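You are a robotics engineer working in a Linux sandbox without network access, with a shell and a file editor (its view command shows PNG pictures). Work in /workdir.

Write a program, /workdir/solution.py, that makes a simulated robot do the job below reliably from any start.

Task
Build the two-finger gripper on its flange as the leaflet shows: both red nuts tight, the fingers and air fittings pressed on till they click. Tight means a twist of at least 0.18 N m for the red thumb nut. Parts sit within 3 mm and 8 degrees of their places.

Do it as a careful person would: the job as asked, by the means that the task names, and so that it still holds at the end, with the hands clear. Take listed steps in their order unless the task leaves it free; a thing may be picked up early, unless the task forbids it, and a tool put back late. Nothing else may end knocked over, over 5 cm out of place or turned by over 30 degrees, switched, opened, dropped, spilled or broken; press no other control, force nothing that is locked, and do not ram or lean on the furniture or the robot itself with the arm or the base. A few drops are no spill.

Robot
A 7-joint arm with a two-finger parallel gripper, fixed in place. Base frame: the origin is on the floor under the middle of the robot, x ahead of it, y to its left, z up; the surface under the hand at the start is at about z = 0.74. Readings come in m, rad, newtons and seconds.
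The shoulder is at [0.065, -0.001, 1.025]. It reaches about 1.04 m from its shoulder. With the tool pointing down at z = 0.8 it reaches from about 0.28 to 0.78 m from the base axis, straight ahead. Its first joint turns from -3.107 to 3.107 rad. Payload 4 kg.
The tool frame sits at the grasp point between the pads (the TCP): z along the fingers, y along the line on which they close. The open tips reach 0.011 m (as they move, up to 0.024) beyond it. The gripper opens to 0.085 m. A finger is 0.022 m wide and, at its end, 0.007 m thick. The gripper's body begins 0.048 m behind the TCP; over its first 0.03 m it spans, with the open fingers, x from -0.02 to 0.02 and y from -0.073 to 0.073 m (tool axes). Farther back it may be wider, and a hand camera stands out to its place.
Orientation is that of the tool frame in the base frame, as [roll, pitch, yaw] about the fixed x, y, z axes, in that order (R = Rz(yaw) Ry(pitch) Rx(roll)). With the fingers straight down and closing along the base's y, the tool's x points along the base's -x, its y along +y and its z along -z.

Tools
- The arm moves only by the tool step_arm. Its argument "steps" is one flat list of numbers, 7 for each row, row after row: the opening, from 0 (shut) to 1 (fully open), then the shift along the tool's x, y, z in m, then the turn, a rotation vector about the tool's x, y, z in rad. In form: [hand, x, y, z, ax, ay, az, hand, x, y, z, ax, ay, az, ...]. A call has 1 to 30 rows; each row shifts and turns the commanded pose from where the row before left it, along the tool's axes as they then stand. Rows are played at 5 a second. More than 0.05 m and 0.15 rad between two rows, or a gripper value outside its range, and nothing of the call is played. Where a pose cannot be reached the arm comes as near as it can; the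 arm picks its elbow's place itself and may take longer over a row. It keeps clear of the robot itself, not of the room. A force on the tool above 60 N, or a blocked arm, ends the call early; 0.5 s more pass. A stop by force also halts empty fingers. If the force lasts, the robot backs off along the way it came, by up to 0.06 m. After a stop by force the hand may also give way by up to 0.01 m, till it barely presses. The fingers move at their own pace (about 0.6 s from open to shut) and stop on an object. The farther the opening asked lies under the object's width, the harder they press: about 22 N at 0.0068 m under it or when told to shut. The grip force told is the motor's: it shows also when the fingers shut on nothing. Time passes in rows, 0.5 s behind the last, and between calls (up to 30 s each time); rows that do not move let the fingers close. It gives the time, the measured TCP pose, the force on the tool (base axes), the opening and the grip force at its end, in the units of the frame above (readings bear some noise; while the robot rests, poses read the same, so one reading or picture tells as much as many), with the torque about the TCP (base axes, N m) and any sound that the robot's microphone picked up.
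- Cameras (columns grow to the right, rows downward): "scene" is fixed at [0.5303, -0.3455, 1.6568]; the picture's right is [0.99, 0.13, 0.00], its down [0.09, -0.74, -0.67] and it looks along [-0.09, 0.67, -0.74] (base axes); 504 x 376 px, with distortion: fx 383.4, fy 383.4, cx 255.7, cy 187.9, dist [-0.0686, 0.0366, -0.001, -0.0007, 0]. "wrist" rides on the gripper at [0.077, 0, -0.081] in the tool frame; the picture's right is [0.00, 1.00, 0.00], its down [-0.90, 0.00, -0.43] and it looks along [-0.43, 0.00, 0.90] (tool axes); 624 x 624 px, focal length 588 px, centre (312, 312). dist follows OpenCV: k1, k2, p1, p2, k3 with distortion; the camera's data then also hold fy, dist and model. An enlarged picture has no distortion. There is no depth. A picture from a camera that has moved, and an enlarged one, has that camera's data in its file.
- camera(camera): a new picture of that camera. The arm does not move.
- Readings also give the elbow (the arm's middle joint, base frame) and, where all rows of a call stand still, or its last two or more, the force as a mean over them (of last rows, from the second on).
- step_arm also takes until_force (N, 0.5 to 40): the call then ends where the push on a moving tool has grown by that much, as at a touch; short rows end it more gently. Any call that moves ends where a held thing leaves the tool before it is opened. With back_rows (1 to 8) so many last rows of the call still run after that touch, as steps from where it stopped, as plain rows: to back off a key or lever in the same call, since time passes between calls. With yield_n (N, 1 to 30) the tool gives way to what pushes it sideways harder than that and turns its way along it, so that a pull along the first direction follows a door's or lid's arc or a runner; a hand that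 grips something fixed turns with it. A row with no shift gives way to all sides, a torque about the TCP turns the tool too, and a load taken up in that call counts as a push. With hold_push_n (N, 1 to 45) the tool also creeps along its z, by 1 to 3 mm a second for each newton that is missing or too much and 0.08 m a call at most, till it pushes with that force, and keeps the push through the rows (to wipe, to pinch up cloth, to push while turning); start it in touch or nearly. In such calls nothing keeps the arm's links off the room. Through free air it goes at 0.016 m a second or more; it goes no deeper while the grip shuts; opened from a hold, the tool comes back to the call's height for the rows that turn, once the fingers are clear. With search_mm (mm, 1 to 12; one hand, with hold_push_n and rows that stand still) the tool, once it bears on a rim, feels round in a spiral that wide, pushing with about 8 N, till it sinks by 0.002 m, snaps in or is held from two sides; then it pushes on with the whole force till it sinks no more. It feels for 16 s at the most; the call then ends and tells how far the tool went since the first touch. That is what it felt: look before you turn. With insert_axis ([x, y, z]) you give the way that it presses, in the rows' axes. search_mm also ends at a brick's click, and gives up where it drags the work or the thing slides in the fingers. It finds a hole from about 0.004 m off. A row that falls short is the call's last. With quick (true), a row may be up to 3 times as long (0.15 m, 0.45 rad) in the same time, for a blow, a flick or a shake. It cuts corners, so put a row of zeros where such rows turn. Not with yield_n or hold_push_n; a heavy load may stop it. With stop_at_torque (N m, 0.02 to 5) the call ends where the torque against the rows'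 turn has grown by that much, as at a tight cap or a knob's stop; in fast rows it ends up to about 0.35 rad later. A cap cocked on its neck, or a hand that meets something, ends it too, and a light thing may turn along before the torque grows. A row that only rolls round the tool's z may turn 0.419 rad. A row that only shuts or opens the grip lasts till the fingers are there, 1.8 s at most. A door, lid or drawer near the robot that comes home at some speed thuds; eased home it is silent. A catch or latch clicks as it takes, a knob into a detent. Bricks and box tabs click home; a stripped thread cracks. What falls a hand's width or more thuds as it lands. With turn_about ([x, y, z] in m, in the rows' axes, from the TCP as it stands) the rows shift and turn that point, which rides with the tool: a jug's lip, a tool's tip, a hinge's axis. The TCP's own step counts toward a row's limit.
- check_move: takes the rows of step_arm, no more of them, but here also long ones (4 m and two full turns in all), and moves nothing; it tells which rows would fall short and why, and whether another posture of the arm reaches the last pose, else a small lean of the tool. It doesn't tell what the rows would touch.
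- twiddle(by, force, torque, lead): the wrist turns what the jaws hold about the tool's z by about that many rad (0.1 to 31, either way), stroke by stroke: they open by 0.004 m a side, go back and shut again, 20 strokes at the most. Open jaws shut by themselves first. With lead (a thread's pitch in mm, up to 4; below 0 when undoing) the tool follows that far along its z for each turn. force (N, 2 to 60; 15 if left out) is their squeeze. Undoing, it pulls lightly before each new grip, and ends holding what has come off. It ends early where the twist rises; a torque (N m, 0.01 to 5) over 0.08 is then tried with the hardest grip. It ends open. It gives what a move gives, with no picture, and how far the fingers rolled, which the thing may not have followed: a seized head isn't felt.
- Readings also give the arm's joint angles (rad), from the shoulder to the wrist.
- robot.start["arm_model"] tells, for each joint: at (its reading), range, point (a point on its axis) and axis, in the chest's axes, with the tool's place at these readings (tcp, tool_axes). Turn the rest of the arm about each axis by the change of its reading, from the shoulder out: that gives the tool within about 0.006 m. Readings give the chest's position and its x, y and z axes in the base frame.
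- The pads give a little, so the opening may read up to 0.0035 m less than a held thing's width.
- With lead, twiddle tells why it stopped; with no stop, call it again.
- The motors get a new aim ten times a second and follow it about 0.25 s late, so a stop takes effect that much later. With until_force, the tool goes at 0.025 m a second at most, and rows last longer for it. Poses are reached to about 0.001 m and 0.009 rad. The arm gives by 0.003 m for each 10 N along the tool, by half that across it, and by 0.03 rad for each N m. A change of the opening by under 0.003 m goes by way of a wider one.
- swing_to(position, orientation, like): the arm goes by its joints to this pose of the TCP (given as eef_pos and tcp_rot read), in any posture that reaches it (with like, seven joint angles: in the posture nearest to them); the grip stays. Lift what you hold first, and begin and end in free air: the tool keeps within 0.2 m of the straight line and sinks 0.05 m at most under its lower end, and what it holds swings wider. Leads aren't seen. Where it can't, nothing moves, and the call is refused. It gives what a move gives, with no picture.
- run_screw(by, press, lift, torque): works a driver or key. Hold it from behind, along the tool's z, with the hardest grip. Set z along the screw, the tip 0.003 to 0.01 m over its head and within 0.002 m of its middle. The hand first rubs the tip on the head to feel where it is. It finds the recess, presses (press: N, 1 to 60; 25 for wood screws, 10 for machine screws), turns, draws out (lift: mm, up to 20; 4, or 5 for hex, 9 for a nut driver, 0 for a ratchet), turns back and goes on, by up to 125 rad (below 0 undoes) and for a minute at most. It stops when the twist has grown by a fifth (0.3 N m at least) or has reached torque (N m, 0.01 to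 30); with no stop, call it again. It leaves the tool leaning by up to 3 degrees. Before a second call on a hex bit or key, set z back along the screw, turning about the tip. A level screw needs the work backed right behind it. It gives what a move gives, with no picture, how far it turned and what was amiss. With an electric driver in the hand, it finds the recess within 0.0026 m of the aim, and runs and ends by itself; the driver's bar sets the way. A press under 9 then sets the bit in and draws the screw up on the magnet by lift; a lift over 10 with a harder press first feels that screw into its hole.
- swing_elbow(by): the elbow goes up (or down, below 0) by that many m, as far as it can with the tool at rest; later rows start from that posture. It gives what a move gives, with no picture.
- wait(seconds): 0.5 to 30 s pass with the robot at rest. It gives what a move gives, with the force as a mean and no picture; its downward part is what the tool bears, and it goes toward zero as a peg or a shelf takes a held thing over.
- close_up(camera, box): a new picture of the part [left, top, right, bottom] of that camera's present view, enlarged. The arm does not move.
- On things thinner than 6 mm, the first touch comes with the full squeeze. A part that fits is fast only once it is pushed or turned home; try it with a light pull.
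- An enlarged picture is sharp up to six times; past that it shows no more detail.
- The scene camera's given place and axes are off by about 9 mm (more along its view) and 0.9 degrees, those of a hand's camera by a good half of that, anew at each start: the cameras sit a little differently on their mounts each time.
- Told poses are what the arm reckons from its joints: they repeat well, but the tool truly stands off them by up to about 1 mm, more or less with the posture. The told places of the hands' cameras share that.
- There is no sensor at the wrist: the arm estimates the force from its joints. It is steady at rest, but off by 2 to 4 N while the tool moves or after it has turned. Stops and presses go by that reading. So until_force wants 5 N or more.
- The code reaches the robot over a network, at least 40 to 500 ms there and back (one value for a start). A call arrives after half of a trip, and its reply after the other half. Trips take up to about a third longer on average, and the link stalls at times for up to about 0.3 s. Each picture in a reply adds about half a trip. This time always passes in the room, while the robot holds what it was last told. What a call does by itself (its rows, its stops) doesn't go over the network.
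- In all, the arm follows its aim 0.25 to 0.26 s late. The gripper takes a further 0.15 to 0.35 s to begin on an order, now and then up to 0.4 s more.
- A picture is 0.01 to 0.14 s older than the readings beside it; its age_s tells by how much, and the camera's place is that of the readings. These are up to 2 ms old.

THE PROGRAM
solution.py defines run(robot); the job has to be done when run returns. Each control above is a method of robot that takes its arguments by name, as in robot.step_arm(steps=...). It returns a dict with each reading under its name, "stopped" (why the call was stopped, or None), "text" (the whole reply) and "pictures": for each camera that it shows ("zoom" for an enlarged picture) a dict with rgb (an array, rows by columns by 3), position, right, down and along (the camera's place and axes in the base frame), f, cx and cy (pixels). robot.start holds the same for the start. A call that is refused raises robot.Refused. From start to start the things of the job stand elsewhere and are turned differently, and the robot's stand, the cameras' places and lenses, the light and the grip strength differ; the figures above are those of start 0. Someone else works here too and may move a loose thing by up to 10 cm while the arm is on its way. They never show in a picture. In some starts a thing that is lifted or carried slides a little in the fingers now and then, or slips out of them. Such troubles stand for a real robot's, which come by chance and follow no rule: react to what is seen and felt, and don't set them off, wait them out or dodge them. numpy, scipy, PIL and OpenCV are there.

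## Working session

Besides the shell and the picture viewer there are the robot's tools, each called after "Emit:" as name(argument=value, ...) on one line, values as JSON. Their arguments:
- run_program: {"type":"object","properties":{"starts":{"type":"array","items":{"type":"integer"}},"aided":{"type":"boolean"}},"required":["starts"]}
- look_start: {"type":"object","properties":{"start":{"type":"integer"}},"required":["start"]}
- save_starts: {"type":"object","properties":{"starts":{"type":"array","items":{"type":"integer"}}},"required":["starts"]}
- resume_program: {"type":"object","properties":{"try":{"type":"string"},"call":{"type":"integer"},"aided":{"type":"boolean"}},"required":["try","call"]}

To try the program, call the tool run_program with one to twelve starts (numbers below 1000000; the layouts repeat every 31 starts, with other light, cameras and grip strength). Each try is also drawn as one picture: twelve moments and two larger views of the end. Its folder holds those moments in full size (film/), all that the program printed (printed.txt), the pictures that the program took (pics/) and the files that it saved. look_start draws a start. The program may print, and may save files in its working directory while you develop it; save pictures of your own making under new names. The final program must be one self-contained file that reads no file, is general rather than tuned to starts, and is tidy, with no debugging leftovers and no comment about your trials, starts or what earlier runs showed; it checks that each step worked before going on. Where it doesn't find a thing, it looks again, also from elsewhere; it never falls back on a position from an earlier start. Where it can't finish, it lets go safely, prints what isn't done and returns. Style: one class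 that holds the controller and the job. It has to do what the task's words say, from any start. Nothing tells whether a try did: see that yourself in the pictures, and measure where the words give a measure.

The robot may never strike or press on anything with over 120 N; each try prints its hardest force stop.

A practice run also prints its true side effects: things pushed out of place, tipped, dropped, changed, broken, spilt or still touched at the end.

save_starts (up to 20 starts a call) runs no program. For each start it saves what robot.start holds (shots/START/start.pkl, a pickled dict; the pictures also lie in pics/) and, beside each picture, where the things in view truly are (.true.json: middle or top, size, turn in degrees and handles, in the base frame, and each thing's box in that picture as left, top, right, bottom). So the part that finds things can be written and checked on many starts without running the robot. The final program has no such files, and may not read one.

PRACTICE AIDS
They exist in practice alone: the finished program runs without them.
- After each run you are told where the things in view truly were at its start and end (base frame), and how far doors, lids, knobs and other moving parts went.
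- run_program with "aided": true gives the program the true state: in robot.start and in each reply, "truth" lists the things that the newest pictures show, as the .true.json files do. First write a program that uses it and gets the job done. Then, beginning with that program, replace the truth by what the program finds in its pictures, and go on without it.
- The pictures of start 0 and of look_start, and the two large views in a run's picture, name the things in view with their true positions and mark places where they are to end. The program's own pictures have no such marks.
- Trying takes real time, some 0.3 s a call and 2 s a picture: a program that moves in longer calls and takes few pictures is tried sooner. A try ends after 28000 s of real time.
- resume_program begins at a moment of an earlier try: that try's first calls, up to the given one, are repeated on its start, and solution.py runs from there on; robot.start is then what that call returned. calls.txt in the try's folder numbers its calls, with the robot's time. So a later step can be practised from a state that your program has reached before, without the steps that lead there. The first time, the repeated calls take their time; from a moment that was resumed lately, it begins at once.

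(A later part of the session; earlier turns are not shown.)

```bash
cd /workdir/dev; sed -n 1,420p e_job.py
```

```text
# ---------------------------------------------------------------- the job

def kind(colours, period, every=180, *pinches, drop=0.0):
    """A kind of thing: its colours, the turn in degrees after which it looks the same, and how it is held.

    A pinch is the point between the fingertips, the line on which they close and the width there;
    it repeats every so many degrees. The part is let go drop mm above its seat.
    """
    return Record(colours=colours.split(), period=period, every=every, pinches=pinches, drop=drop)


X, Y, Z = np.eye(3)
PARTS = {
    "block": kind("brass", 180),
    "housing": kind("steel", 360, 180, ((0, -39.7, 14), Y, 32.5)),
    "cover": kind("blue", 180, 180, *[((x, 0, 6.2), Y, 58) for x in (0, 15, -15, 30, -30)]),
    "nut": kind("red", ROUND, 15, ((0, 0, 11), Y, 25.6), ((0, 0, 7.4), Z, 14.8)),
    "tip": kind("orange", 90, 90, ((0, 0, 11), Y, 20), ((0, 0, 9), Z, 17.9)),
    "pinion": kind("brass", 30, 30, ((0, 0, 10.5), apply(pose(yaw=15 * DEG), Y), 26.5), ((0, 0, 5.6), Z, 11.2), drop=6.3),
    "sensor": kind("green", ROUND, 15, ((0, 0, 28.5), Y, 13.2), ((0, 0, 17), Z, 34)),
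    "fitting": kind("blue brass", 60, 30, ((0, 0, 15.5), Y, 15.5), ((0, 0, 14.5), Z, 28.9)),
    "finger": kind("black", 360, 90, ((0, 0, 27), Y, 15.9), ((0, 0, 24.5), Z, 49)),
    "dowel": kind("black", ROUND, 15, ((0, 0, 15.5), Y, 10), ((0, 0, 9.8), Z, 19.5), drop=1.6),
    "rack": kind("steel", 360, 180, ((20, 0, 18), Y, 8), ((0, 0, 6.5), X, 60), ((-10, 0, 5.6), Z, 11.2)),
}
SNAPPING = "finger", "fitting"


def step_of(name, x, y, z, yaw, entry, host=None):
    """A step of the leaflet: the seat on the flange, how far above it the part first meets
    the others, and the earlier step whose part it has to match."""
    return Record(name=name, seat=pose(x, y, z, yaw * DEG), entry=entry, host=host)


LEAFLET = [
    step_of("housing", 0, 0, 0, 0, 34),
    step_of("pinion", 0, 0, 5.9, 0, 11.7),
    step_of("rack", 6, 18.8, 5.9, 0, 11.7, host=1),
    step_of("rack", -6, -18.8, 5.9, 180, 11.7, host=1),
    step_of("dowel", 42, 0, 5.6, 0, 12),
    step_of("dowel", -42, 0, 5.6, 0, 12),
    step_of("cover", 0, 0, 17.6, 0, 17.8),
    step_of("nut", 68, 0, 25.1, 0, 8.9),
    step_of("nut", -68, 0, 25.1, 0, 8.9),
    step_of("finger", 26, 0, 26.4, 0, 9, host=2),
    step_of("finger", -26, 0, 26.4, 180, 9, host=3),
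    step_of("tip", 26, 0, 63.7, 0, 11.7, host=9),
    step_of("tip", -26, 0, 63.7, 0, 11.7, host=10),
    step_of("fitting", 34, -43, 9.7, 90, 7.9),
    step_of("fitting", -34, -43, 9.7, 90, 7.9),
    step_of("sensor", 0, -43, 5.6, 0, 12),
]

# The points, in the flange's axes, that the hand camera looks at to see the whole work area.
SURVEY = [(0, 90), (-160, 90), (-320, 90), (-320, -90), (-160, -90),
          (0, -90), (170, -90), (350, -90), (400, 110), (200, 90)]
PITCH_RADIUS = 12.0
TOOTH = 2 * np.pi
RACK_PLAY = 0.35
ATTEMPTS = 10


def lookalikes(name, place):
    """The poses that are easily mistaken for this one: whole teeth further on, or with the hexagon turned."""
    shifts = [pose(teeth * TOOTH) for teeth in (-3, -2, -1, 1, 2, 3) if name == "rack"]
    turns = [pose(yaw=angle * DEG) for angle in (-20, -10, 10, 20, 30) if name == "fitting"]
    return [place @ change for change in shifts + turns]


def likeliest_offset(misses):
    """Where a seat most likely is, relative to where it was seen, given the offsets that have missed it."""
    grid = np.mgrid[-20:21, -20:21].reshape(2, -1).T / 10
    chance = np.exp(-np.square(grid).sum(1) / (2 * 0.7 ** 2))
    for miss in misses:
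        chance *= 1 - 0.9 * np.exp(-np.square(grid - miss).sum(1) / (2 * 0.45 ** 2))
    return grid[chance.argmax()]


class Builder:
    """Controls the arm and does the job."""

    def __init__(self, robot):
        self.robot = robot
        pieces = shapes()
        pieces["covered"] = pieces["housing"] + [(low + 17.6 * UP, high + 17.6 * UP, colour)
                                                 for low, high, colour in pieces["cover"]]
        self.models = {name: solid(some) for name, some in pieces.items()}
        self.rests = {name: resting_poses(self.models[name], PARTS[name].period) for name in PARTS}
        self.read(robot.start)
        self.aim, self.gap = self.hand, 85.0
        self.camera = inverse(self.hand) @ told_camera(robot.start["pictures"]["wrist"])
        self.base = self.table = self.held = None
        self.built, self.loose, self.furniture = [], [], np.zeros((0, 3))
        self.goal, self.shunned, self.vain, self.fast = self.hand, [], [], False

    # ----- moving

    def read(self, reply):
        self.reply = reply
        self.hand = frame(Rotation.from_euler("xyz", reply["tcp_rot"]).as_matrix(), np.array(reply["eef_pos"]) * 1000)
        self.width = reply["finger_gap"] * 1000
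        if "snap" in str(reply.get("heard")) or "pop" in str(reply.get("heard")):
            self.fast = str(reply["heard"]).rfind("snap") > str(reply["heard"]).rfind("pop")

    def play(self, poses, **options):
        """Takes the hand through the poses, a row for each. True if it ended at a touch that was asked for."""
        self.goal = poses[-1]
        for first in range(0, len(poses), 30):
            path, rows = [self.aim] + poses[first:first + 30], []
            for before, after in zip(path, path[1:]):
                step = inverse(before) @ after
                rows += [self.gap / 85, *step[:3, 3] / 1000, *turn_between(np.eye(4), step)]
            self.read(self.robot.step_arm(steps=[float(v) for v in rows], **options))
            stop = self.reply["stopped"]
            if stop and "as was asked" not in stop:
                self.aim = self.hand
                raise RuntimeError(stop)
            self.aim = path[-1] if not stop else min(
                (blend(a, b, t) for a, b in zip(path, path[1:]) for t in np.linspace(0, 1, 6)),
                key=lambda p: np.linalg.norm(p[:3, 3] - self.hand[:3, 3]))
            if self.held and self.width < self.held.width / 2:
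                raise RuntimeError("it slipped out of the fingers")
            if stop:
                return True
        return False

    def move(self, *goals, stride=40.0):
        """Moves through free air in straight lines, and comes to rest."""
        poses = [self.aim]
        for goal in goals:
            poses += path_between(poses[-1], goal, stride)
        self.play(poses[1:] + poses[-1:] * 2)
        short = np.linalg.norm(self.hand[:3, 3] - self.aim[:3, 3]) + 50 * angle_between(self.hand, self.aim)
        self.aim = blend(self.aim, self.hand, 1.0 if short > 3 else 0.8)
        if short > 12:
            raise RuntimeError("the arm fell short of a pose")

    def feel(self, goal, stride=1.0, force=8.0):
        """Moves towards the goal until the push has grown by force. True if it has."""
        return self.play(path_between(self.aim, goal, stride), until_force=force)

    def grip(self, gap):
        self.gap = float(np.clip(gap, 0, 85))
        self.play([self.aim])

    def unwind(self):
        """Turns the wrist back to the middle of its range."""
        self.play([self.aim @ pose(yaw=angle) for angle in np.linspace(0, self.reply["joint angles"][6], 10)[1:]])

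    def swing(self, joints):
        """Keeps the hand's pose and takes the posture that is nearest to the joint angles."""
        angles = Rotation.from_matrix(self.aim[:3, :3]).as_euler("xyz")
        self.read(self.robot.swing_to(position=(self.aim[:3, 3] / 1000).tolist(), orientation=angles.tolist(),
                                      like=[float(angle) for angle in joints]))

    def straighten(self):
        """Takes the hand up and out of a strained pose, and brings a wrist that has flipped or wound up back."""
        with suppress(RuntimeError):
            self.move(raised(self.aim, np.clip(TABLE + 200 - self.aim[2, 3], 0, 60)), stride=10)
        joints, bearing = self.reply["joint angles"], azimuth(self.aim[:3, 3])
        if abs(joints[4]) > 130 * DEG or joints[5] < 0:
            bearing = min(bearing, 30 * DEG)
            with suppress(RuntimeError):
                self.move(raised(self.aim, 60), hand_at(apply(pose(yaw=bearing), (450, 0, TABLE + 330))))
            self.swing(np.r_[bearing, self.robot.start["joint angles"][1:6], 0])
        elif abs(joints[6]) > 150 * DEG:
            self.unwind()
        if strain(self.aim):
            reach = np.clip(np.hypot(*self.aim[:2, 3]), 450, 700)
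            self.move(hand_at(apply(pose(yaw=bearing), (reach, 0, TABLE + 200))), stride=25)

    def spare_elbow(self, goal):
        """Swings the elbow, where need be, so that it stays clear of the mast on the robot's stand."""
        joints = np.array(self.reply["joint angles"])
        swivel = joints[2] - np.array([0, 0.26 * (attitude(goal)[1] - attitude(self.aim)[1])])
        limit = 1.3 * (62 * DEG - max(azimuth(wrist_of(hand) + SHOULDER) for hand in (self.aim, goal)))
        change = min(max(0, -80 * DEG - swivel.min()), limit - swivel.max())
        if abs(change) > 3 * DEG:
            joints[[0, 2]] += (change + np.sign(change) * 5 * DEG) / 0.6
            try:
                self.swing(joints)
            except self.robot.Refused:
                self.read(self.robot.swing_elbow(by=0.03))

    def outline(self, gap):
        """Boxes round the hand and what it holds."""
        if not self.held:
            return hand_boxes(gap)
        corners = apply(self.held.place, self.models[self.held.name].hull)
        return np.vstack([hand_boxes(self.held.width), np.r_[corners.min(0), corners.max(0)]])

    def travel(self, goal):
        """Goes up, across above everything that stands on the table, and down to the goal."""
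        boxes, points = self.outline(self.gap), self.obstacles()
        hanging = max(-(boxes.reshape(-1, 2, 3) * end[2, :3]).min(1).sum(1).min() for end in (self.aim, goal))
        for height in TABLE + hanging + np.arange(60, 300, 15):
            up, over = (raised(end, max(0, height - end[2, 3])) for end in (self.aim, goal))
            if all(clearance(hand, boxes, points) > 10 for hand in path_between(up, over, 15)):
                break
        if np.linalg.norm(goal[:2, 3] - self.aim[:2, 3]) < 15 and angle_between(self.aim, goal) < 0.15:
            return self.move(goal, stride=20)
        self.move(up, stride=25)
        self.spare_elbow(goal)
        self.move(over, goal, stride=30 if self.held else 40)

    def clear_above(self, hand, least=60):
        """The first pose, at least so far above this one, in which the open hand is well clear."""
        points = self.obstacles()
        return raised(hand, next((by for by in range(least, 150, 10)
                                  if clearance(raised(hand, by), hand_boxes(85), points) > 8), 150))

    # ----- looking

    def look(self):
        view = view_of(self.robot.camera(camera="wrist")["pictures"]["wrist"], self.hand @ self.camera)
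        view.fingers = [(solid(pads(self.width) + links(self.width), spacing=30), self.hand)]
        return view

    def closer(self, view, points):
        """The view and, if the points fill little of it, an enlarged picture of them."""
        pixels = np.clip(project(view, points), 0, 623)
        half = int(max(np.ptp(pixels, axis=0).max() / 2 + 16, 52))
        if half > 240:
            return [view]
        u, v = np.clip((pixels.min(0) + pixels.max(0)) / 2, half, 624 - half).astype(int).tolist()
        reply = self.robot.close_up(camera="wrist", box=[u - half, v - half, u + half, v + half])
        zoom = view_of(reply["pictures"]["zoom"], view.camera)
        zoom.fingers = view.fingers
        return [view, zoom]

    def look_at(self, target, distance=400.0):
        """A view of the target from above, and from a distance that keeps the hand over the leaflet."""
        hands = []
        for tilt in sorted(range(0, 70, 5), key=lambda tilt: abs(tilt - 26)):
            hand = leaning_out(target, tilt * DEG)
            hand = pose(*target - apply(hand @ self.camera, distance * UP)) @ hand
            hands.append(raised(hand, max(0, TABLE + distance - 110 - hand[2, 3])))
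        self.gap = 85.0
        self.travel(self.clear_above(min(hands, key=strain), 0))
        return self.look()

    def calibrate(self, view):
        """Finds how the camera truly sits on the hand, from where it sees the pads. True if that is clear."""
        model, spread, view.fingers = solid(pads(self.width)), (5, 5, 5, DEG, DEG, DEG), []
        tries = search(model, [pose(*depth * view.camera[:3, 2]) @ self.hand for depth in range(-30, 31, 3)],
                       view, 15, 0.7, level=False)
        best = max((fit(model, place, [view], spread=spread) for place in tries), key=lambda r: r.score)
        corners = apply(best.place, model.hull)
        zooms = [self.closer(view, corners[side * model.hull[:, 1] > 0])[-1] for side in (1, -1)]
        best = fit(model, best.place, [view] + zooms, spread=spread)
        if best.score > 0.7:
            self.camera = inverse(best.place) @ view.camera
        return best.score > 0.7

    def find_flange(self):
        """Finds the flange roughly, in the scene picture or else from the hand, then closely."""
        picture = self.robot.close_up(camera="scene", box=[0, 0, 504, 376])["pictures"]["zoom"]
        for angle in None, 40, 0, 80, -40:
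            view = view_of(picture, told_camera(picture)) if angle is None else self.look_at(
                apply(pose(yaw=angle * DEG), (600, 0, TABLE)), 550)
            contrast, rough = spot_flange(view)
            if contrast < 0.5 or not any(self.calibrate(self.look_at(apply(rough, (x, 90, -16)))) for x in (0, 120, -120)):
                continue
            views = [self.look_at(apply(rough, (x, y, -16))) for x, y in ((-40, -60), (60, 40))]
            found = recognise(self.models["flange"], [rough @ pose(yaw=a * DEG) for a in range(-8, 9, 2)], views, 40)
            if found.score > 0.6:
                self.base = fit(self.models["flange"], found.place, views).place
                return
        raise RuntimeError("the flange was not found")

    def lying_at(self, name, spot, views, others, rests):
        """For each of the resting poses, the best fit of a part that lies so near the spot."""
        model = self.models[name]
        return [recognise(model, all_round(spot, rest, PARTS[name].period, 6 if model.radius > 50 else 10),
                          views, 10 + min(model.radius / 2, 28), others) for rest in rests]

    def is_new(self, name, result):
        """Whether a fit is neither a known thing nor a faint likeness that was looked into in vain."""
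        model = self.models[name]
        middles = [apply(at, model.middle) for body, at in self.things() if body is model]
        middles += [middle for other, middle in self.vain if other == name and result.score < 0.8]
        return all(np.linalg.norm(middle - apply(result.place, model.middle)) > model.radius / 2 for middle in middles)

    def survey(self, round_=0):
        """Looks over the table for the parts. Later rounds look from elsewhere, and allow for a fallen part."""
        shift = 45 * np.array([np.cos(2.4 * round_), np.sin(2.4 * round_)]) * (round_ > 0)
        views = [self.look_at(apply(self.base, (*shift + spot, -16))) for spot in SURVEY]
        earlier = [part for part in self.loose if not part.propped]
        self.table, self.loose, faint = chart(views, self.base), [], None
        needed = [step.name for step in LEAFLET[len(self.built):]] + ["block"]
        for name, about in PARTS.items():
            model, wanted, known = self.models[name], needed.count(name), self.things()
            fallen = round_ > 0 and name == needed[0]
            spots = likely_spots(self.table, about.colours, model.radius, known, wanted + 6 + round_) if wanted else []
            rests = self.rests[name] if fallen else self.rests[name][:1]
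            found = [likeliest(self.lying_at(name, (*spot[:2], TABLE), views, known, rests)) for spot in spots]
            found = sorted((result for result in found if result.score > 0.6), key=lambda result: -result.score)
            for result in found:
                unmoved = any(np.linalg.norm((part.place - result.place)[:3, 3]) < 4 for part in earlier)
                if wanted and (result.score > 0.74 or unmoved or not fallen) and self.is_new(name, result):
                    wanted -= 1
                    self.loose.append(Record(name=name, place=on_table(model, result.place), propped=False))
                    self.seen(name, result)  # DEV
            if wanted and fallen:
                faint = [apply(result.place, model.middle) for result in found if self.is_new(name, result)]
        self.free = self.table.top & ~taken(self.table, self.things())
        self.furniture = furniture(self.table, self.things())
        if faint is not None:
            self.find_propped(LEAFLET[len(self.built)], faint, views, round_)

    def look_round(self, spot, round_=0, distance=230):
        """Yields three close views of a spot, from different sides."""
        for k in range(3):
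            yield self.look_at(apply(pose(*spot, round_ + k * 120 * DEG), (50, 0, 0)), distance)

    def propped_at(self, name, spot, views, round_):
        """The best fit of a part that lies near the spot at any tilt."""
        model, period = self.models[name], PARTS[name].period
        for view in views:
            view.ignored = morph(outlines(view, self.things()), cv2.MORPH_DILATE, 5)
        downs = [*(-rest[2, :3] for rest in self.rests[name]), *unit(np.random.default_rng(round_).normal(size=(600, 3)))]
        downs = distinct([down for down in downs if down[2] < 0.1 or not is_reversible(model)], period)
        places = [place for down in downs for place in all_round(spot, lying(model, down), period, 15)]
        places = [pose(*spot - apply(place, model.middle)) @ place for place in places]
        results = [recognise(model, [raised(place, depth) for place in places], views, 10 + 0.7 * model.radius,
                             self.things(), True) for depth in range(-16, 8 + int(model.radius), 8)]
        self.note("propped " + name, best_of(results), model, views, pose(*spot))  # DEV
        return likeliest([result for result in results if self.is_new(name, result)] or results)

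    def confirm(self, name, guess, round_):
        """Takes a propped part among the loose ones if views from all round bear the guess out. True if they do.

        A part may look much the same from several sides, so it is also tried turned by quarters.
        """
        model, others = self.models[name], self.things()
        middle = apply(guess.place, model.middle)
        views = list(self.look_round(middle, round_ + 1))
        rivals = [guess.place] + [turned_about(guess.place, middle, angle * DEG * axis)
                                  for axis, angle in product(guess.place[:3, :2].T, (90, 180, 270))
                                  if not is_reversible(model)]
        found = likeliest([recognise(model, [place], views, 0, others, True) for place in rivals])
        self.note("confirm " + name, found, model, views, guess.place)  # DEV
        if found.score < 0.55 or found.score + guess.score < 1.3:
            self.vain.append((name, middle))
            return False
        place = fit(model, found.place, views, others, spread=(2, 2, 2, 5 * DEG, 5 * DEG, 5 * DEG)).place
        self.loose.append(Record(name=name, place=place, propped=True))
        return True

    def find_propped(self, step, faint, views, round_):
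        """Looks closely for a fallen part: on the assembly, against another thing, or where it was faintly seen."""
        model, guesses = self.models[step.name], []
        close = list(self.look_round(apply(self.base, (0, -10, 25)), round_, 250))
        self.refit_base(close[0])
        middle = footprints(self.table, self.assembly(), 15)
        beside = footprints(self.table, self.things(), 20) & ~middle & morph(self.table.top, cv2.MORPH_ERODE, 30 / CELL)
        on_top = [*odd_spots(self.table, middle, close, self.things(), model.radius)[:3],
                  apply(self.base @ step.seat, model.middle)]
        around = [*faint[:2], *odd_spots(self.table, beside, views, self.things(), model.radius)[:2]]
        for k, spot in enumerate(on_top + around):
            views = close if k < len(on_top) else list(self.look_round(spot, round_))
            guess = self.propped_at(step.name, spot, views, round_)
            if guess.score < 0.7:
                guesses.append(guess)
            elif self.is_new(step.name, guess) and self.confirm(step.name, guess, round_):
                return
        for guess in sorted(guesses, key=lambda guess: -guess.score)[:2]:
            if guess.score > 0.5 and self.is_new(step.name, guess) and self.confirm(step.name, guess, round_):
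                return

    def assembly(self, but=None):
        if self.base is None:
            return []
        return [(self.models["flange"], self.base)] + [(self.models[part.name], self.base @ part.place)
                                                       for part in self.built if part is not but]

    def things(self, but=None):
        return self.assembly() + [(self.models[part.name], part.place) for part in self.loose if part is not but]

    def obstacles(self, near=None, but=None):
        points = np.vstack([self.furniture] + [apply(place, model.dots) for model, place in self.things(but)])
        if near is None:
            return points
        return points[np.linalg.norm(points[:, :2] - near[:2], axis=1) < 180 + 2.5 * (points[:, 2] - TABLE)]

    def refit_base(self, view, others=()):
        """Fits the big parts of the assembly, which tell best where it is."""
        names = [part.name for part in self.built]
        model = self.models["covered" if "cover" in names else "housing" if names else "flange"]
        small = [thing for thing, name in zip(self.assembly()[1:], names) if name not in ("housing", "cover")]
        result = fit(model, self.base, [view], [*others, *small], slack=2, most=900,
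                     spread=(0.7, 0.7, 0.3, 0.1 * DEG, 0.1 * DEG, 0.3 * DEG))
        self.note("base", result, model, [view], self.base)  # DEV
        if result.score > 0.5:
            self.base = result.place

    def refit_built(self, part, views, others=(), spread=(0.5, 0.5, 2, DEG, DEG, 3 * DEG)):
        """Fits a part of the assembly; the pose that results is in the flange's axes."""
        spread = np.array(spread) * [1, 1, 1, 1, 1, 1 if PARTS[part.name].period > ROUND else 0.01]
        result = fit(self.models[part.name], self.base @ part.place, views, [*others, *self.assembly(part)],
                     spread=spread, axes=self.base[:3, :3])
        self.note("built " + part.name, result, self.models[part.name], views, self.base @ part.place, self.base[:3, :3])  # DEV
        result.place = inverse(self.base) @ result.place
        return result

    # ----- planning

    def awkward(self, hand, gap, points):
        """How hard a pose of the hand among the points is; infinite if it cannot be taken."""
        pad, rest = lowest(hand, gap)
        if hand[2, 2] > -0.45 or pad < TABLE - 7 or rest < TABLE + 5 or strain(hand) or strain(raised(hand, 60)):
            return np.inf
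        room = clearance(hand, hand_boxes(gap), points)
        failures = sum(np.linalg.norm(hand[:2, 3] - other[:2, 3]) < 25 and np.abs(hand - other)[:3, :3].max() < 0.2
                       for other in self.shunned)
        lean, roll = attitude(hand)
        cost = max(0, 4 - room) ** 2 + 2 * max(0, TABLE - pad) + np.linalg.norm(lean) / DEG / 5 + abs(roll) / 4
        return cost + 8 * failures if room > -0.5 else np.inf
```

```bash
cd /workdir/dev; sed -n 420,912p e_job.py
```

```text
        return cost + 8 * failures if room > -0.5 else np.inf

    def holds(self, part, shifts=(0, -4, 4, -7, 7)):
        """The ways to take a part where it lies, the easiest first. place is the part's pose in the hand.

        The pinch lies 5 mm behind the ends of the pads, less where the ground is in the way, and
        one of the shifts off their middle.
        """
        model, about = self.models[part.name], PARTS[part.name]
        near, own = self.obstacles(part.place[:3, 3], part), apply(part.place, model.dots)
        floor, steepest, found = own[:, 2].min(), 45 if model.radius > 50 else 60, []
        for rank, (point, line, width) in enumerate(about.pinches):
            lines = [line, -line] if line[2] else [apply(pose(yaw=a * DEG), line) for a in range(0, 360, about.every)]
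            for closing, pitch, shift in product(lines @ part.place[:3, :3].T, range(-steepest, steepest + 1, 15), shifts):
                bank = np.arcsin(np.clip(closing[2], -1, 1))
                if abs(bank) > (40 if part.propped else 27) * DEG:
                    continue
                hand = (pose(*apply(part.place, point), azimuth(closing) - np.pi / 2) @ turn(bank * X)
                        @ turn(pitch * DEG * Y) @ pose(shift, 0, tip_reach(width) - 5) @ DOWN)
                hand = raised(hand, max(0, floor + 1 - lowest(hand, width)[0]))
                x, y, z = apply(inverse(hand) @ part.place, point)
                cover = min(11 - abs(x), tip_reach(width) - z)
                for gap, narrow in ((width + 10, 0), (width + 5, 2)) if cover > 1.5 and abs(y) < 1.5 else ():
                    cost = self.awkward(hand, gap, near) + narrow + rank + 3 * (5 - cover) + abs(bank / DEG) + abs(shift) / 2
                    if cost < np.inf and clearance(hand, hand_boxes(gap), own) > 0:
                        found.append(Record(name=part.name, place=inverse(hand) @ part.place, point=point,
                                            width=width, gap=gap, cost=cost))
        return sorted(found, key=lambda hold: hold.cost)

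    def seating_cost(self, hold, seat, entry, points):
        """How hard it is to put a part that is held so into the seat, with a free view of it."""
        hand = self.base @ raised(seat, PARTS[hold.name].drop - 1.5 * (hold.name in SNAPPING)) @ inverse(hold.place)
        lean = np.arccos(np.clip(-hold.place[2, 2], -1, 1)) / DEG
        if lean > 50 or hold.name == "nut" and (lean > 4 or np.hypot(*apply(hold.place, hold.point)[:2]) > 2):
            return np.inf
        cost = self.awkward(hand, hold.width + 5, points)
        if cost < np.inf:
            eye, hull = raised(hand @ self.camera, entry + 12)[:3, 3], self.models[hold.name].hull[::8]
            sight = apply(self.base @ raised(seat, entry + 12), hull) - eye
            cost += 6 * sum((cast(body, at, eye, unit(sight))[0] < np.linalg.norm(sight, axis=1)).mean()
                            for body, at in self.assembly()[8:])
        return cost

    def plan_seating(self, holds, step):
        """The best of the holds for a step, with the seat turned to suit it, or None."""
        points, costs, best = self.obstacles(apply(self.base, step.seat[:3, 3])), {}, Record(cost=np.inf)
        for hold in takewhile(lambda hold: hold.cost < best.cost, holds):
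            for spin in range(0, 360, PARTS[step.name].period):
                seat = step.seat @ pose(yaw=spin * DEG)
                key = tuple(np.round((seat @ inverse(hold.place))[:3] * [20, 20, 20, 1]).flat)
                if key not in costs:
                    costs[key] = self.seating_cost(hold, seat, step.entry, points)
                if hold.cost + costs[key] < best.cost:
                    best = Record(cost=hold.cost + costs[key], hold=hold, seat=seat)
        return best if best.cost < np.inf else None

    def free_spots(self, radius):
        """A few points of the table, the best first, with room round them and in easy reach."""
        cells, spots = self.table.cells, []
        room = ndimage.distance_transform_edt(self.free & ~footprints(self.table, self.things(), 2)) * CELL
        merit = (np.minimum(room, radius + 55) - 0.02 * np.linalg.norm(cells - self.base[:3, 3], axis=2)
                 - np.maximum(0, np.abs(np.hypot(cells[..., 0], cells[..., 1]) - 630) - 70) / 2)
        for _ in range(4):
            spots.append(cells[np.unravel_index(merit.argmax(), merit.shape)] * [1, 1, 0] + TABLE * UP)
            merit[np.linalg.norm(cells - spots[-1], axis=2) < 60] = -np.inf
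        return spots

    def parkings(self, holds, rest, spot):
        """For each turn on a spot of the table, the best of the holds to set a part down in a resting pose."""
        points, tried, best = self.obstacles(spot), set(), {}
        spins = [rest @ pose(yaw=a * DEG) for a in range(0, 360, 360 if rest[2, 2] > 0.99 else PARTS[holds[0].name].period)]
        for hold in holds:
            slopes = [(spun @ inverse(hold.place))[2] for spun in spins]
            k = min(range(len(spins)), key=lambda k: (round(abs(slopes[k][1]), 1), slopes[k][2]))
            key = hold.width, *np.round(slopes[k] * [20, 20, 20, 1])
            for yaw in range(0, 360, 30) if key not in tried and abs(slopes[k][1]) < 0.5 else ():
                place, least = pose(*spot, yaw * DEG) @ spins[k], best[yaw].cost if yaw in best else np.inf
                cost = hold.cost + 10 * abs(place[:2, 2] @ unit(spot[:2]))
                if cost < least:
                    cost += self.awkward(place @ inverse(hold.place), hold.width + 10, points)
                if cost < least:
                    best[yaw] = Record(cost=cost, hold=hold, seat=None, place=place)
            tried.add(key)
        return sorted(best.values(), key=lambda plan: plan.cost)

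    def plan_parking(self, holds, least=None):
        """The best way to set a part down as upright as it can be (at least so much), or None.

        A part that lies head down is turned by a quarter, from where it tips onto its foot.
        One that has to stay lying is laid so that the next grip can get it more upright.
        """
        if not holds:
            return None
        name, model = holds[0].name, self.models[holds[0].name]
        rests = self.rests[name] + [lying(model, unit(rest[2, 2] * rest[2, :3] - UP))
                                    for rest in self.rests[name] if -0.9 < rest[2, 2] < -0.2]
        rests = sorted((rest for rest in rests if least is None or rest[2, 2] > least), key=lambda rest: -round(rest[2, 2], 1))
        for rest, spot in product(rests, self.free_spots(model.radius)):
            for plan in self.parkings(holds, rest, spot)[:4]:
                if rest[2, 2] > 0.85 or least is not None or self.plan_parking(
                        self.holds(Record(name=name, place=plan.place, propped=False)), rest[2, 2] + 0.3):
                    return plan
        return None

    def plan_dropping(self, hold):
        """The plan to set a part down on a free spot just as it hangs in the hand."""
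        model = self.models[hold.name]
        place = on_table(model, hand_at(self.free_spots(model.radius)[0]) @ hold.place)
        return Record(cost=hold.cost, hold=hold, seat=None, place=place)

    def plan(self, part, step):
        """How to take a part: straight to its seat, else to a better place on the table; None if neither."""
        for shifts in ((0,), (-4, 4, -7, 7)) if part.place[2, 2] > 0.99 else ():
            holds = self.holds(part, shifts)
            plan = self.plan_seating(holds, step) or self.plan_parking(holds, 0.99)
            if plan:
                return plan
        holds = self.holds(part)
        return self.plan_parking(holds) or (self.plan_dropping(holds[0]) if holds and part.propped else None)

    def pushes(self, part):
        """Yields the ways to push a part: a propped one into the open, else its nearer end towards the robot."""
        model, things = self.models[part.name], self.things(part)
        dots, middle = apply(part.place, model.dots), apply(part.place, model.middle)
        outward, others = unit(np.r_[middle[:2], 0]), self.obstacles(middle, part)
        floor, points = dots[:, 2].min() + 1, np.vstack([others, dots])
        for bearing in range(0, 360, 15) if part.propped else [0]:
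            way = apply(pose(yaw=bearing * DEG), -outward)
            across = (dots - middle) @ np.cross(UP, way)
            jam = sum(overlap(model, pose(*by * way + 2 * UP) @ part.place, things) for by in range(6, 50, 8))
            room = np.linalg.norm((others - middle - 45 * way)[:, :2], axis=1).min(initial=60)
            for share, lean, height in product((0.7, -0.7, 0.4, -0.4, 0), (0, 20, 35, 45, 55),
                                               np.linspace(floor, dots[:, 2].max() - 3, 4)):
                edge = dots[(np.abs(across - share * np.abs(across).max()) < 8) & (dots[:, 2] > height + 2)]
                if not len(edge):
                    continue
                behind = edge[(edge @ way).argmin()] - 16 * way
                hand = leaning_out(behind, lean * DEG) @ pose(z=5 - tip_reach(0))
                hand = raised(hand, height - lowest(hand, 0)[0])
                cost = self.awkward(hand, 0, points) + height - floor
                if cost < np.inf:
                    cost += max(self.awkward(pose(*by * way) @ hand, 0, others) for by in (20, 40, 60))
                    cost += 100 * jam - room + 10 * abs(share) if part.propped else behind @ outward / 2 - 40 * abs(share)
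                if cost < np.inf:
                    yield Record(cost=cost, hand=hand, way=way)

    # ----- handling

    def look_before(self, part, plan):
        """A close view of a part: from above the planned grip if that is steep enough."""
        ready = self.clear_above(part.place @ inverse(plan.hold.place)) if plan else None
        if ready is None or ready[2, 2] > -0.85:
            return self.look_at(apply(part.place, self.models[part.name].middle), 200)
        self.gap = 85.0
        self.travel(ready)
        return self.look()

    def inspect(self, part, view):
        """Updates the pose of a part on the table from a close view. True if it lies about as it was thought to."""
        model, before, others = self.models[part.name], part.place, self.things(part)
        middle = apply(before, model.middle)
        spins = [0] if PARTS[part.name].period == ROUND and abs(before[2, 2]) > 0.99 else range(-9, 10, 3)
        guesses = [recognise(model, [turned_about(before, middle, spin * DEG * UP) for spin in spins], [view], 12, others),
                   *self.lying_at(part.name, (*middle[:2], TABLE), [view], others, self.rests[part.name])]
        guesses += [recognise(model, [place], [view], 0, others)
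                    for place in [before, *lookalikes(part.name, best_of(guesses).place)]]
        guess = best_of(guesses)
        self.note("guess " + part.name + str([round(float(g.score), 2) for g in guesses]), guess, model, [view], before)  # DEV
        fits = []
        if guess.score > 0.55:
            views = self.closer(view, apply(guess.place, model.hull))
            spread = 2, 2, 0.05, 0.02 * DEG, 0.02 * DEG, 3 * DEG if len(spins) > 1 else FIXED
            fits = [fit(model, rival.place, views, others, spread=spread, prior=on_table(model, rival.place))
                    for rival in guesses if rival.score > guess.score - 0.2]
        found = fits and likeliest(fits, lambda result: 1 + 0.15 * (angle_between(before, result.place) < 0.2))
        if found: self.note("loose " + part.name + str([(round(float(g.score), 2), g.count) for g in fits]).replace(" ", ""), found, model, views, before)  # DEV
        if not found or found.score < 0.55:
            self.vain.append((part.name, middle))
            raise RuntimeError("it is not where it was seen")
        part.place = found.place
        return (np.linalg.norm(apply(part.place, model.middle) - middle) < 3
                and angle_between(before, part.place) < 0.1)

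    def lower(self, goal):
        """Comes straight down to the goal, the last part of the way by feel."""
        self.move(raised(goal, self.aim[2, 3] - goal[2, 3]), raised(goal, 30))
        if self.feel(goal, stride=4, force=10) and self.hand[2, 3] > goal[2, 3] + 2:
            raise RuntimeError("the fingers met something on their way down")

    def pick(self, part, hold):
        goal = part.place @ inverse(hold.place)
        self.gap = hold.gap
        if np.linalg.norm(goal[:2, 3] - self.aim[:2, 3]) > 15 or angle_between(self.aim, goal) > 0.15:
            self.travel(self.clear_above(goal))
        self.lower(goal)
        self.grip(0)
        if abs(self.width - hold.width) > 2.5:
            raise RuntimeError("the fingers did not close on it")
        shift = apply(inverse(self.hand) @ part.place, hold.point) - apply(hold.place, hold.point)
        hold.place = pose(shift[0], 0, shift[2]) @ hold.place
        self.held = hold
        self.loose = [other for other in self.loose if other is not part]

    def release(self, room):
        """Opens the fingers by so many mm and withdraws them upwards."""
        width, self.held = self.held.width, None
        self.grip(width + room)
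        self.move(raised(self.aim, 20), self.clear_above(self.aim), stride=10)

    def measure(self):
        """Looks how the held part sits in the fingers, where it may have slid. The view, or None if unclear."""
        held, model, view = self.held, self.models[self.held.name], self.look()
        axes, place, others = self.hand[:3, :3], self.hand @ self.held.place, self.assembly()
        corners, pivot = apply(place, model.hull), apply(place, held.point)
        views = self.closer(view, np.vstack([corners + 4 * axes[:, 0], corners - 4 * axes[:, 0]]))
        unmoved = fit(model, place, views, others, spread=(1.5, FIXED, 0.1, FIXED, 2 * DEG, FIXED), axes=axes)
        slid, starts = [unmoved], lookalikes(held.name, place)
        for depth in -6, -3, 0, 3, 6:
            places = [pose(*depth * view.camera[:3, 2]) @ turned_about(place, pivot, tilt * DEG * axes[:, 1])
                      for tilt in range(-30, 31, 5)]
            starts += search(model, places, views[-1], 8, 0.5, level=False, keep=1)
        slid += [fit(model, start, views, others, most=200, spread=(3, 0.5, 3, FIXED, 5 * DEG, FIXED), axes=axes)
                 for start in starts]
        spread = 1.5, 0.3, 0.1, 0.5 * DEG, 2 * DEG, DEG if PARTS[held.name].period > ROUND else FIXED
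        found, slid = (fit(model, rough.place, views, others, 0.2, spread, axes) for rough in (unmoved, best_of(slid)))
        self.note("held " + held.name, found, model, views, place, axes)  # DEV
        if slid.score > found.score + 0.1:
            found = slid
            self.note("slid " + held.name, found, model, views, place, axes)  # DEV
        if found.score < 0.35:
            return None
        held.place = inverse(self.hand) @ found.place
        return view

    def park(self, plan=None):
        """Sets the held part down on a free spot of the table."""
        self.held.cost, name = 0.0, self.held.name
        place = (plan or self.plan_parking([self.held]) or self.plan_dropping(self.held)).place
        self.travel(raised(place, 30) @ inverse(self.held.place))
        self.measure()
        if self.awkward(place @ inverse(self.held.place), self.held.width + 10, self.obstacles()) == np.inf:
            place = on_table(self.models[name], self.hand @ self.held.place)
        self.move(raised(place, 15) @ inverse(self.held.place), stride=10)
        self.feel(raised(place, -10) @ inverse(self.held.place), force=6)
        self.release(10)
        self.loose.append(Record(name=name, place=place, propped=False))

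    def shove(self, part):
        """Pushes a part that cannot be gripped where it lies with the shut fingers, and looks for it again."""
        push = min(self.pushes(part), key=lambda push: push.cost, default=None)
        self.pushed(part, push)  # DEV
        if not push:
            raise RuntimeError("the fingers cannot get at it")
        self.gap = 0.0
        self.travel(self.clear_above(push.hand))
        self.lower(push.hand)
        self.feel(pose(*60 * push.way) @ push.hand, stride=4, force=15)
        back = pose(*-3 * push.way) @ self.aim
        self.move(back, self.clear_above(back), stride=15)
        self.survey(1)

    def fetch(self, step):
        """Picks a part up so that it can go into its seat, after standing it up or moving it if need be."""
        for _ in range(12):
            parts = [part for part in self.loose if part.name == step.name]
            if not parts:
                raise RuntimeError("it was not found")
            plans = [(self.plan(part, step), part) for part in [part for part in parts if part.propped] or parts]
            plan, part = min(plans, key=lambda p: p[0].cost + 50 * (p[0].seat is None) if p[0] else np.inf)
            self.planned(part, plan)  # DEV
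            if not part.propped and not self.inspect(part, self.look_before(part, plan)):
                continue
            if not plan:
                self.shove(part)
                continue
            self.pick(part, plan.hold)
            self.move(raised(self.aim, 20), stride=10)
            if plan.seat is not None:
                return plan.seat
            self.park(plan)
        raise RuntimeError("no way was found to take it")

    def refit_host(self, host, view, others=()):
        """Sees where a part that can slide or turn in the housing stands now."""
        views = self.closer(view, apply(self.base @ host.place, self.models[host.name].hull))
        slide, spin = (0.4, 5 * DEG) if host.name == "pinion" else (2, 0.5 * DEG)
        found = self.refit_built(host, views, others, spread=(slide, 0.4, 0.1, 0.2 * DEG, 0.2 * DEG, spin))
        if found.score > 0.5 and found.count > 40:
            host.place = found.place

    def matched(self, step, seat):
        """The seat, shifted to suit the part that this one meshes with or goes on."""
        if step.host is None:
            return seat
        host = self.built[step.host]
        if host.name == "pinion":
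            return seat @ pose(-PITCH_RADIUS * wrap(yaw_of(host.place), 30 * DEG), -RACK_PLAY)
        return pose(*apply(host.place @ inverse(host.seat), seat[:3, 3])[:2] - seat[:2, 3]) @ seat

    def hand_for(self, seat, above=0.0):
        return self.base @ raised(seat, above) @ inverse(self.held.place)

    def height_over(self, seat):
        return apply(inverse(self.base @ seat) @ self.hand @ self.held.place, self.held.point)[2] - self.held.point[2]

    def press_home(self, step, seat):
        """Lowers the held part until it bears, and helps it on where that is safe. True if it went in."""
        drop, snaps = PARTS[step.name].drop, step.name in SNAPPING

        def is_in():
            return self.fast if snaps else self.height_over(seat) < (step.entry - 1.2 if step.name == "nut" else drop + 2)

        self.fast = False
        self.move(self.hand_for(seat, step.entry + 3), stride=5)
        self.feel(self.hand_for(seat, drop or -2.5))
        if not is_in() and step.name in ("dowel", "fitting", "sensor"):
            self.inserted(step, seat, "spiral", self.height_over(seat))  # DEV
            self.read(self.robot.step_arm(steps=[0.0] * 14, hold_push_n=14 if snaps else 8, search_mm=2.5,
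                                          insert_axis=(-self.hand[2, :3]).tolist()))
            self.aim = self.hand
        for force in (12, 18) if step.name not in ("rack", "nut") else ():
            if not is_in() and self.height_over(seat) < step.entry - 1.5:
                self.inserted(step, seat, f"push {force}", self.height_over(seat))  # DEV
                self.feel(self.hand_for(seat, drop or -8), force=force)
        return is_in()

    def insert(self, step, seat):
        """Puts the held part into its seat; after each miss it looks again and aims a little aside."""
        misses = []
        while len(misses) < 7:
            self.travel(self.hand_for(seat, step.entry + 12))
            view, part = self.measure(), [(self.models[step.name], self.hand @ self.held.place)]
            if not view:
                raise RuntimeError("it cannot be made out between the fingers")
            self.refit_base(view, part)
            if step.host is not None:
                self.refit_host(self.built[step.host], view, part)
            target = self.matched(step, seat)
            if self.seating_cost(self.held, raised(target, 1.5), step.entry, self.obstacles(self.hand[:3, 3])) == np.inf:
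                raise RuntimeError("it has slid too far in the fingers")
            aside = likeliest_offset(misses)
            done = self.press_home(step, pose(*aside) @ target)
            self.inserted(step, pose(*aside) @ target, aside, self.height_over(seat))  # DEV
            offset = apply(inverse(self.base) @ self.hand @ self.held.place, self.held.point) - apply(target, self.held.point)
            if done:
                if abs(offset[0] + target[0, 3] - seat[0, 3]) > {"rack": 0.7, "finger": 1.8}.get(step.name, np.inf):
                    self.feel(self.hand_for(seat, 0.7 * (step.name == "rack")), stride=0.7)
                    return seat
                return target
            misses.append(offset[:2])
            self.move(raised(self.aim, step.entry + 5 - self.height_over(seat)), stride=5)
        raise RuntimeError("it does not go in")

    def tighten(self, seat):
        """Turns the nut down until the twist is well over what counts as tight; else takes it off again.

        The hand drifts while it turns, so it is set round the nut afresh whenever it is open.
        """
        centre = apply(self.base @ seat, (5 + tip_reach(self.held.width)) * UP)
        for by in [31] * 12 + [-31] * 12:
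            if self.width > self.held.width + 3:
                self.feel(hand_at(centre, roll=attitude(self.aim)[1]), stride=2)
            elif by < 0:
                break
            self.read(self.robot.twiddle(by=by, force=15, torque=0.25 if by > 0 else 0.6, lead=float(np.sign(by))))
            self.aim, self.gap = self.hand, self.width
            if self.width < self.held.width / 2:
                raise RuntimeError("it slipped out of the fingers")
            if by > 0 and "torque asked for" in str(self.reply["stopped"]):
                return
        self.grip(0)
        raise RuntimeError("it does not get tight")

    def is_home(self, name, place, seat):
        """Whether a part at a pose, given in the flange's axes, sits in the seat."""
        model, error = self.models[name], inverse(seat) @ place
        twist = 0 if name in ("pinion", "fitting") else wrap(yaw_of(error), PARTS[name].period * DEG)
        return ((np.abs(apply(error, model.middle) - model.middle) < (2.5, 2.5, 4)).all()
                and error[2, 2] > np.cos(6 * DEG) and abs(twist) < 7.6 * DEG)

    def is_seated(self, part, view):
        """Fits a part that was put in, and tells whether it sits in its place."""
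        self.refit_base(view)
        corners = apply(self.base @ raised(part.place, 2), self.models[part.name].hull)
        found = self.refit_built(part, self.closer(view, corners))
        seated = found.score > 0.55 and self.is_home(part.name, found.place, part.seat)
        if seated:
            part.place = found.place
        return seated

    # ----- the steps

    def lying_in_seat(self, step):
        """The loose part of a step that has come to lie in its seat, or a nut on its stud; else None."""
        heights = (0, 5) if step.name == "nut" else (0,) if self.fast or step.name not in SNAPPING else ()
        for part, height in product(self.loose, heights):
            if part.name == step.name and self.is_home(part.name, inverse(self.base) @ part.place, raised(step.seat, height)):
                return part
        return None

    def put_in(self, step):
        """Fetches the part of a step, puts it in, and checks that it sits there."""
        there = self.lying_in_seat(step)
        if there and step.name != "nut":
            self.loose = [other for other in self.loose if other is not there]
            return self.built.append(Record(name=step.name, seat=step.seat, place=inverse(self.base) @ there.place))
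        if step.name in ("housing", "finger"):
            view = self.look_at(apply(self.base, (0, 0, 20)), 220)
            self.refit_base(view)
            if step.host is not None:
                self.refit_host(self.built[step.host], view)
        if there:
            there.place = self.base @ step.seat
            plan = self.plan_seating(self.holds(there), step)
            if not plan:
                raise RuntimeError("the fingers cannot get at it")
            self.pick(there, plan.hold)
        seat = step.seat if there else self.fetch(step)
        part = Record(name=step.name, seat=seat, place=seat if there else self.insert(step, seat))
        if step.name == "nut":
            self.tighten(seat)
        self.built.append(part)
        self.release(5)
        if step.name == "nut":
            self.unwind()
        self.grip(85)
        if not self.is_seated(part, self.look()) and not any(
                self.is_seated(part, view) for view in self.look_round(apply(self.base, seat[:3, 3]))):
            self.built.pop()
            raise RuntimeError("it does not sit in its place")

    def recover(self):
        """Gets clear after a trouble, and sets down what is still in the hand."""
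        if self.held and self.width < self.held.width / 2:
            self.held = None
        if not self.held:
            self.grip(self.width + 6)
        self.straighten()
        if self.held:
            self.park()

    def do(self, number):
        """Does a step of the leaflet; after a trouble it gets clear, looks again and starts anew."""
        self.fast = False
        for attempt in range(ATTEMPTS):
            try:
                if attempt:
                    self.recover()
                    self.survey(attempt)
                if len(self.built) == number:
                    self.put_in(LEAFLET[number])
                return
            except (RuntimeError, self.robot.Refused) as trouble:
                print(f"Step {number + 1}, {LEAFLET[number].name}: {trouble}")
                self.shunned.append(self.goal)
        raise RuntimeError(f"the {LEAFLET[number].name} could not be fitted")

    def withdraw(self):
        """Lets go of what is held, on the table if that can be done, and takes the hand clear."""
        for _ in range(3):
            with suppress(RuntimeError, self.robot.Refused):
                self.recover()
                return self.move(raised(self.aim, max(0, TABLE + 220 - self.aim[2, 3])))
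        with suppress(RuntimeError, self.robot.Refused):
            if self.held:
                self.feel(raised(self.aim, TABLE - self.aim[2, 3]), stride=3)
                self.release(10)

    def review(self):
        """Looks at the finished gripper, and names the outer parts that are not seen in their places."""
        doubtful = [part for part in self.built if part.name not in ("housing", "pinion", "rack", "dowel")]
        for side in (-60, -60), (60, -60), (0, 70):
            if doubtful:
                view = self.look_at(apply(self.base, (*side, 30)), 260)
                doubtful = [part for part in doubtful if not self.is_seated(part, view)]
        if doubtful:
            print(f"Not seen in place at the end: {', '.join(part.name for part in doubtful)}.")

    def run(self):
        try:
            self.find_flange()
            self.survey()
            for number in range(len(LEAFLET)):
                self.do(number)
            self.review()
        except (RuntimeError, self.robot.Refused) as trouble:
            left = ", ".join(step.name for step in LEAFLET[len(self.built):]) or "none"
            print(f"Stopped: {trouble}. Parts not fitted: {left}.")
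        self.withdraw()


def run(robot):
    Builder(robot).run()
```

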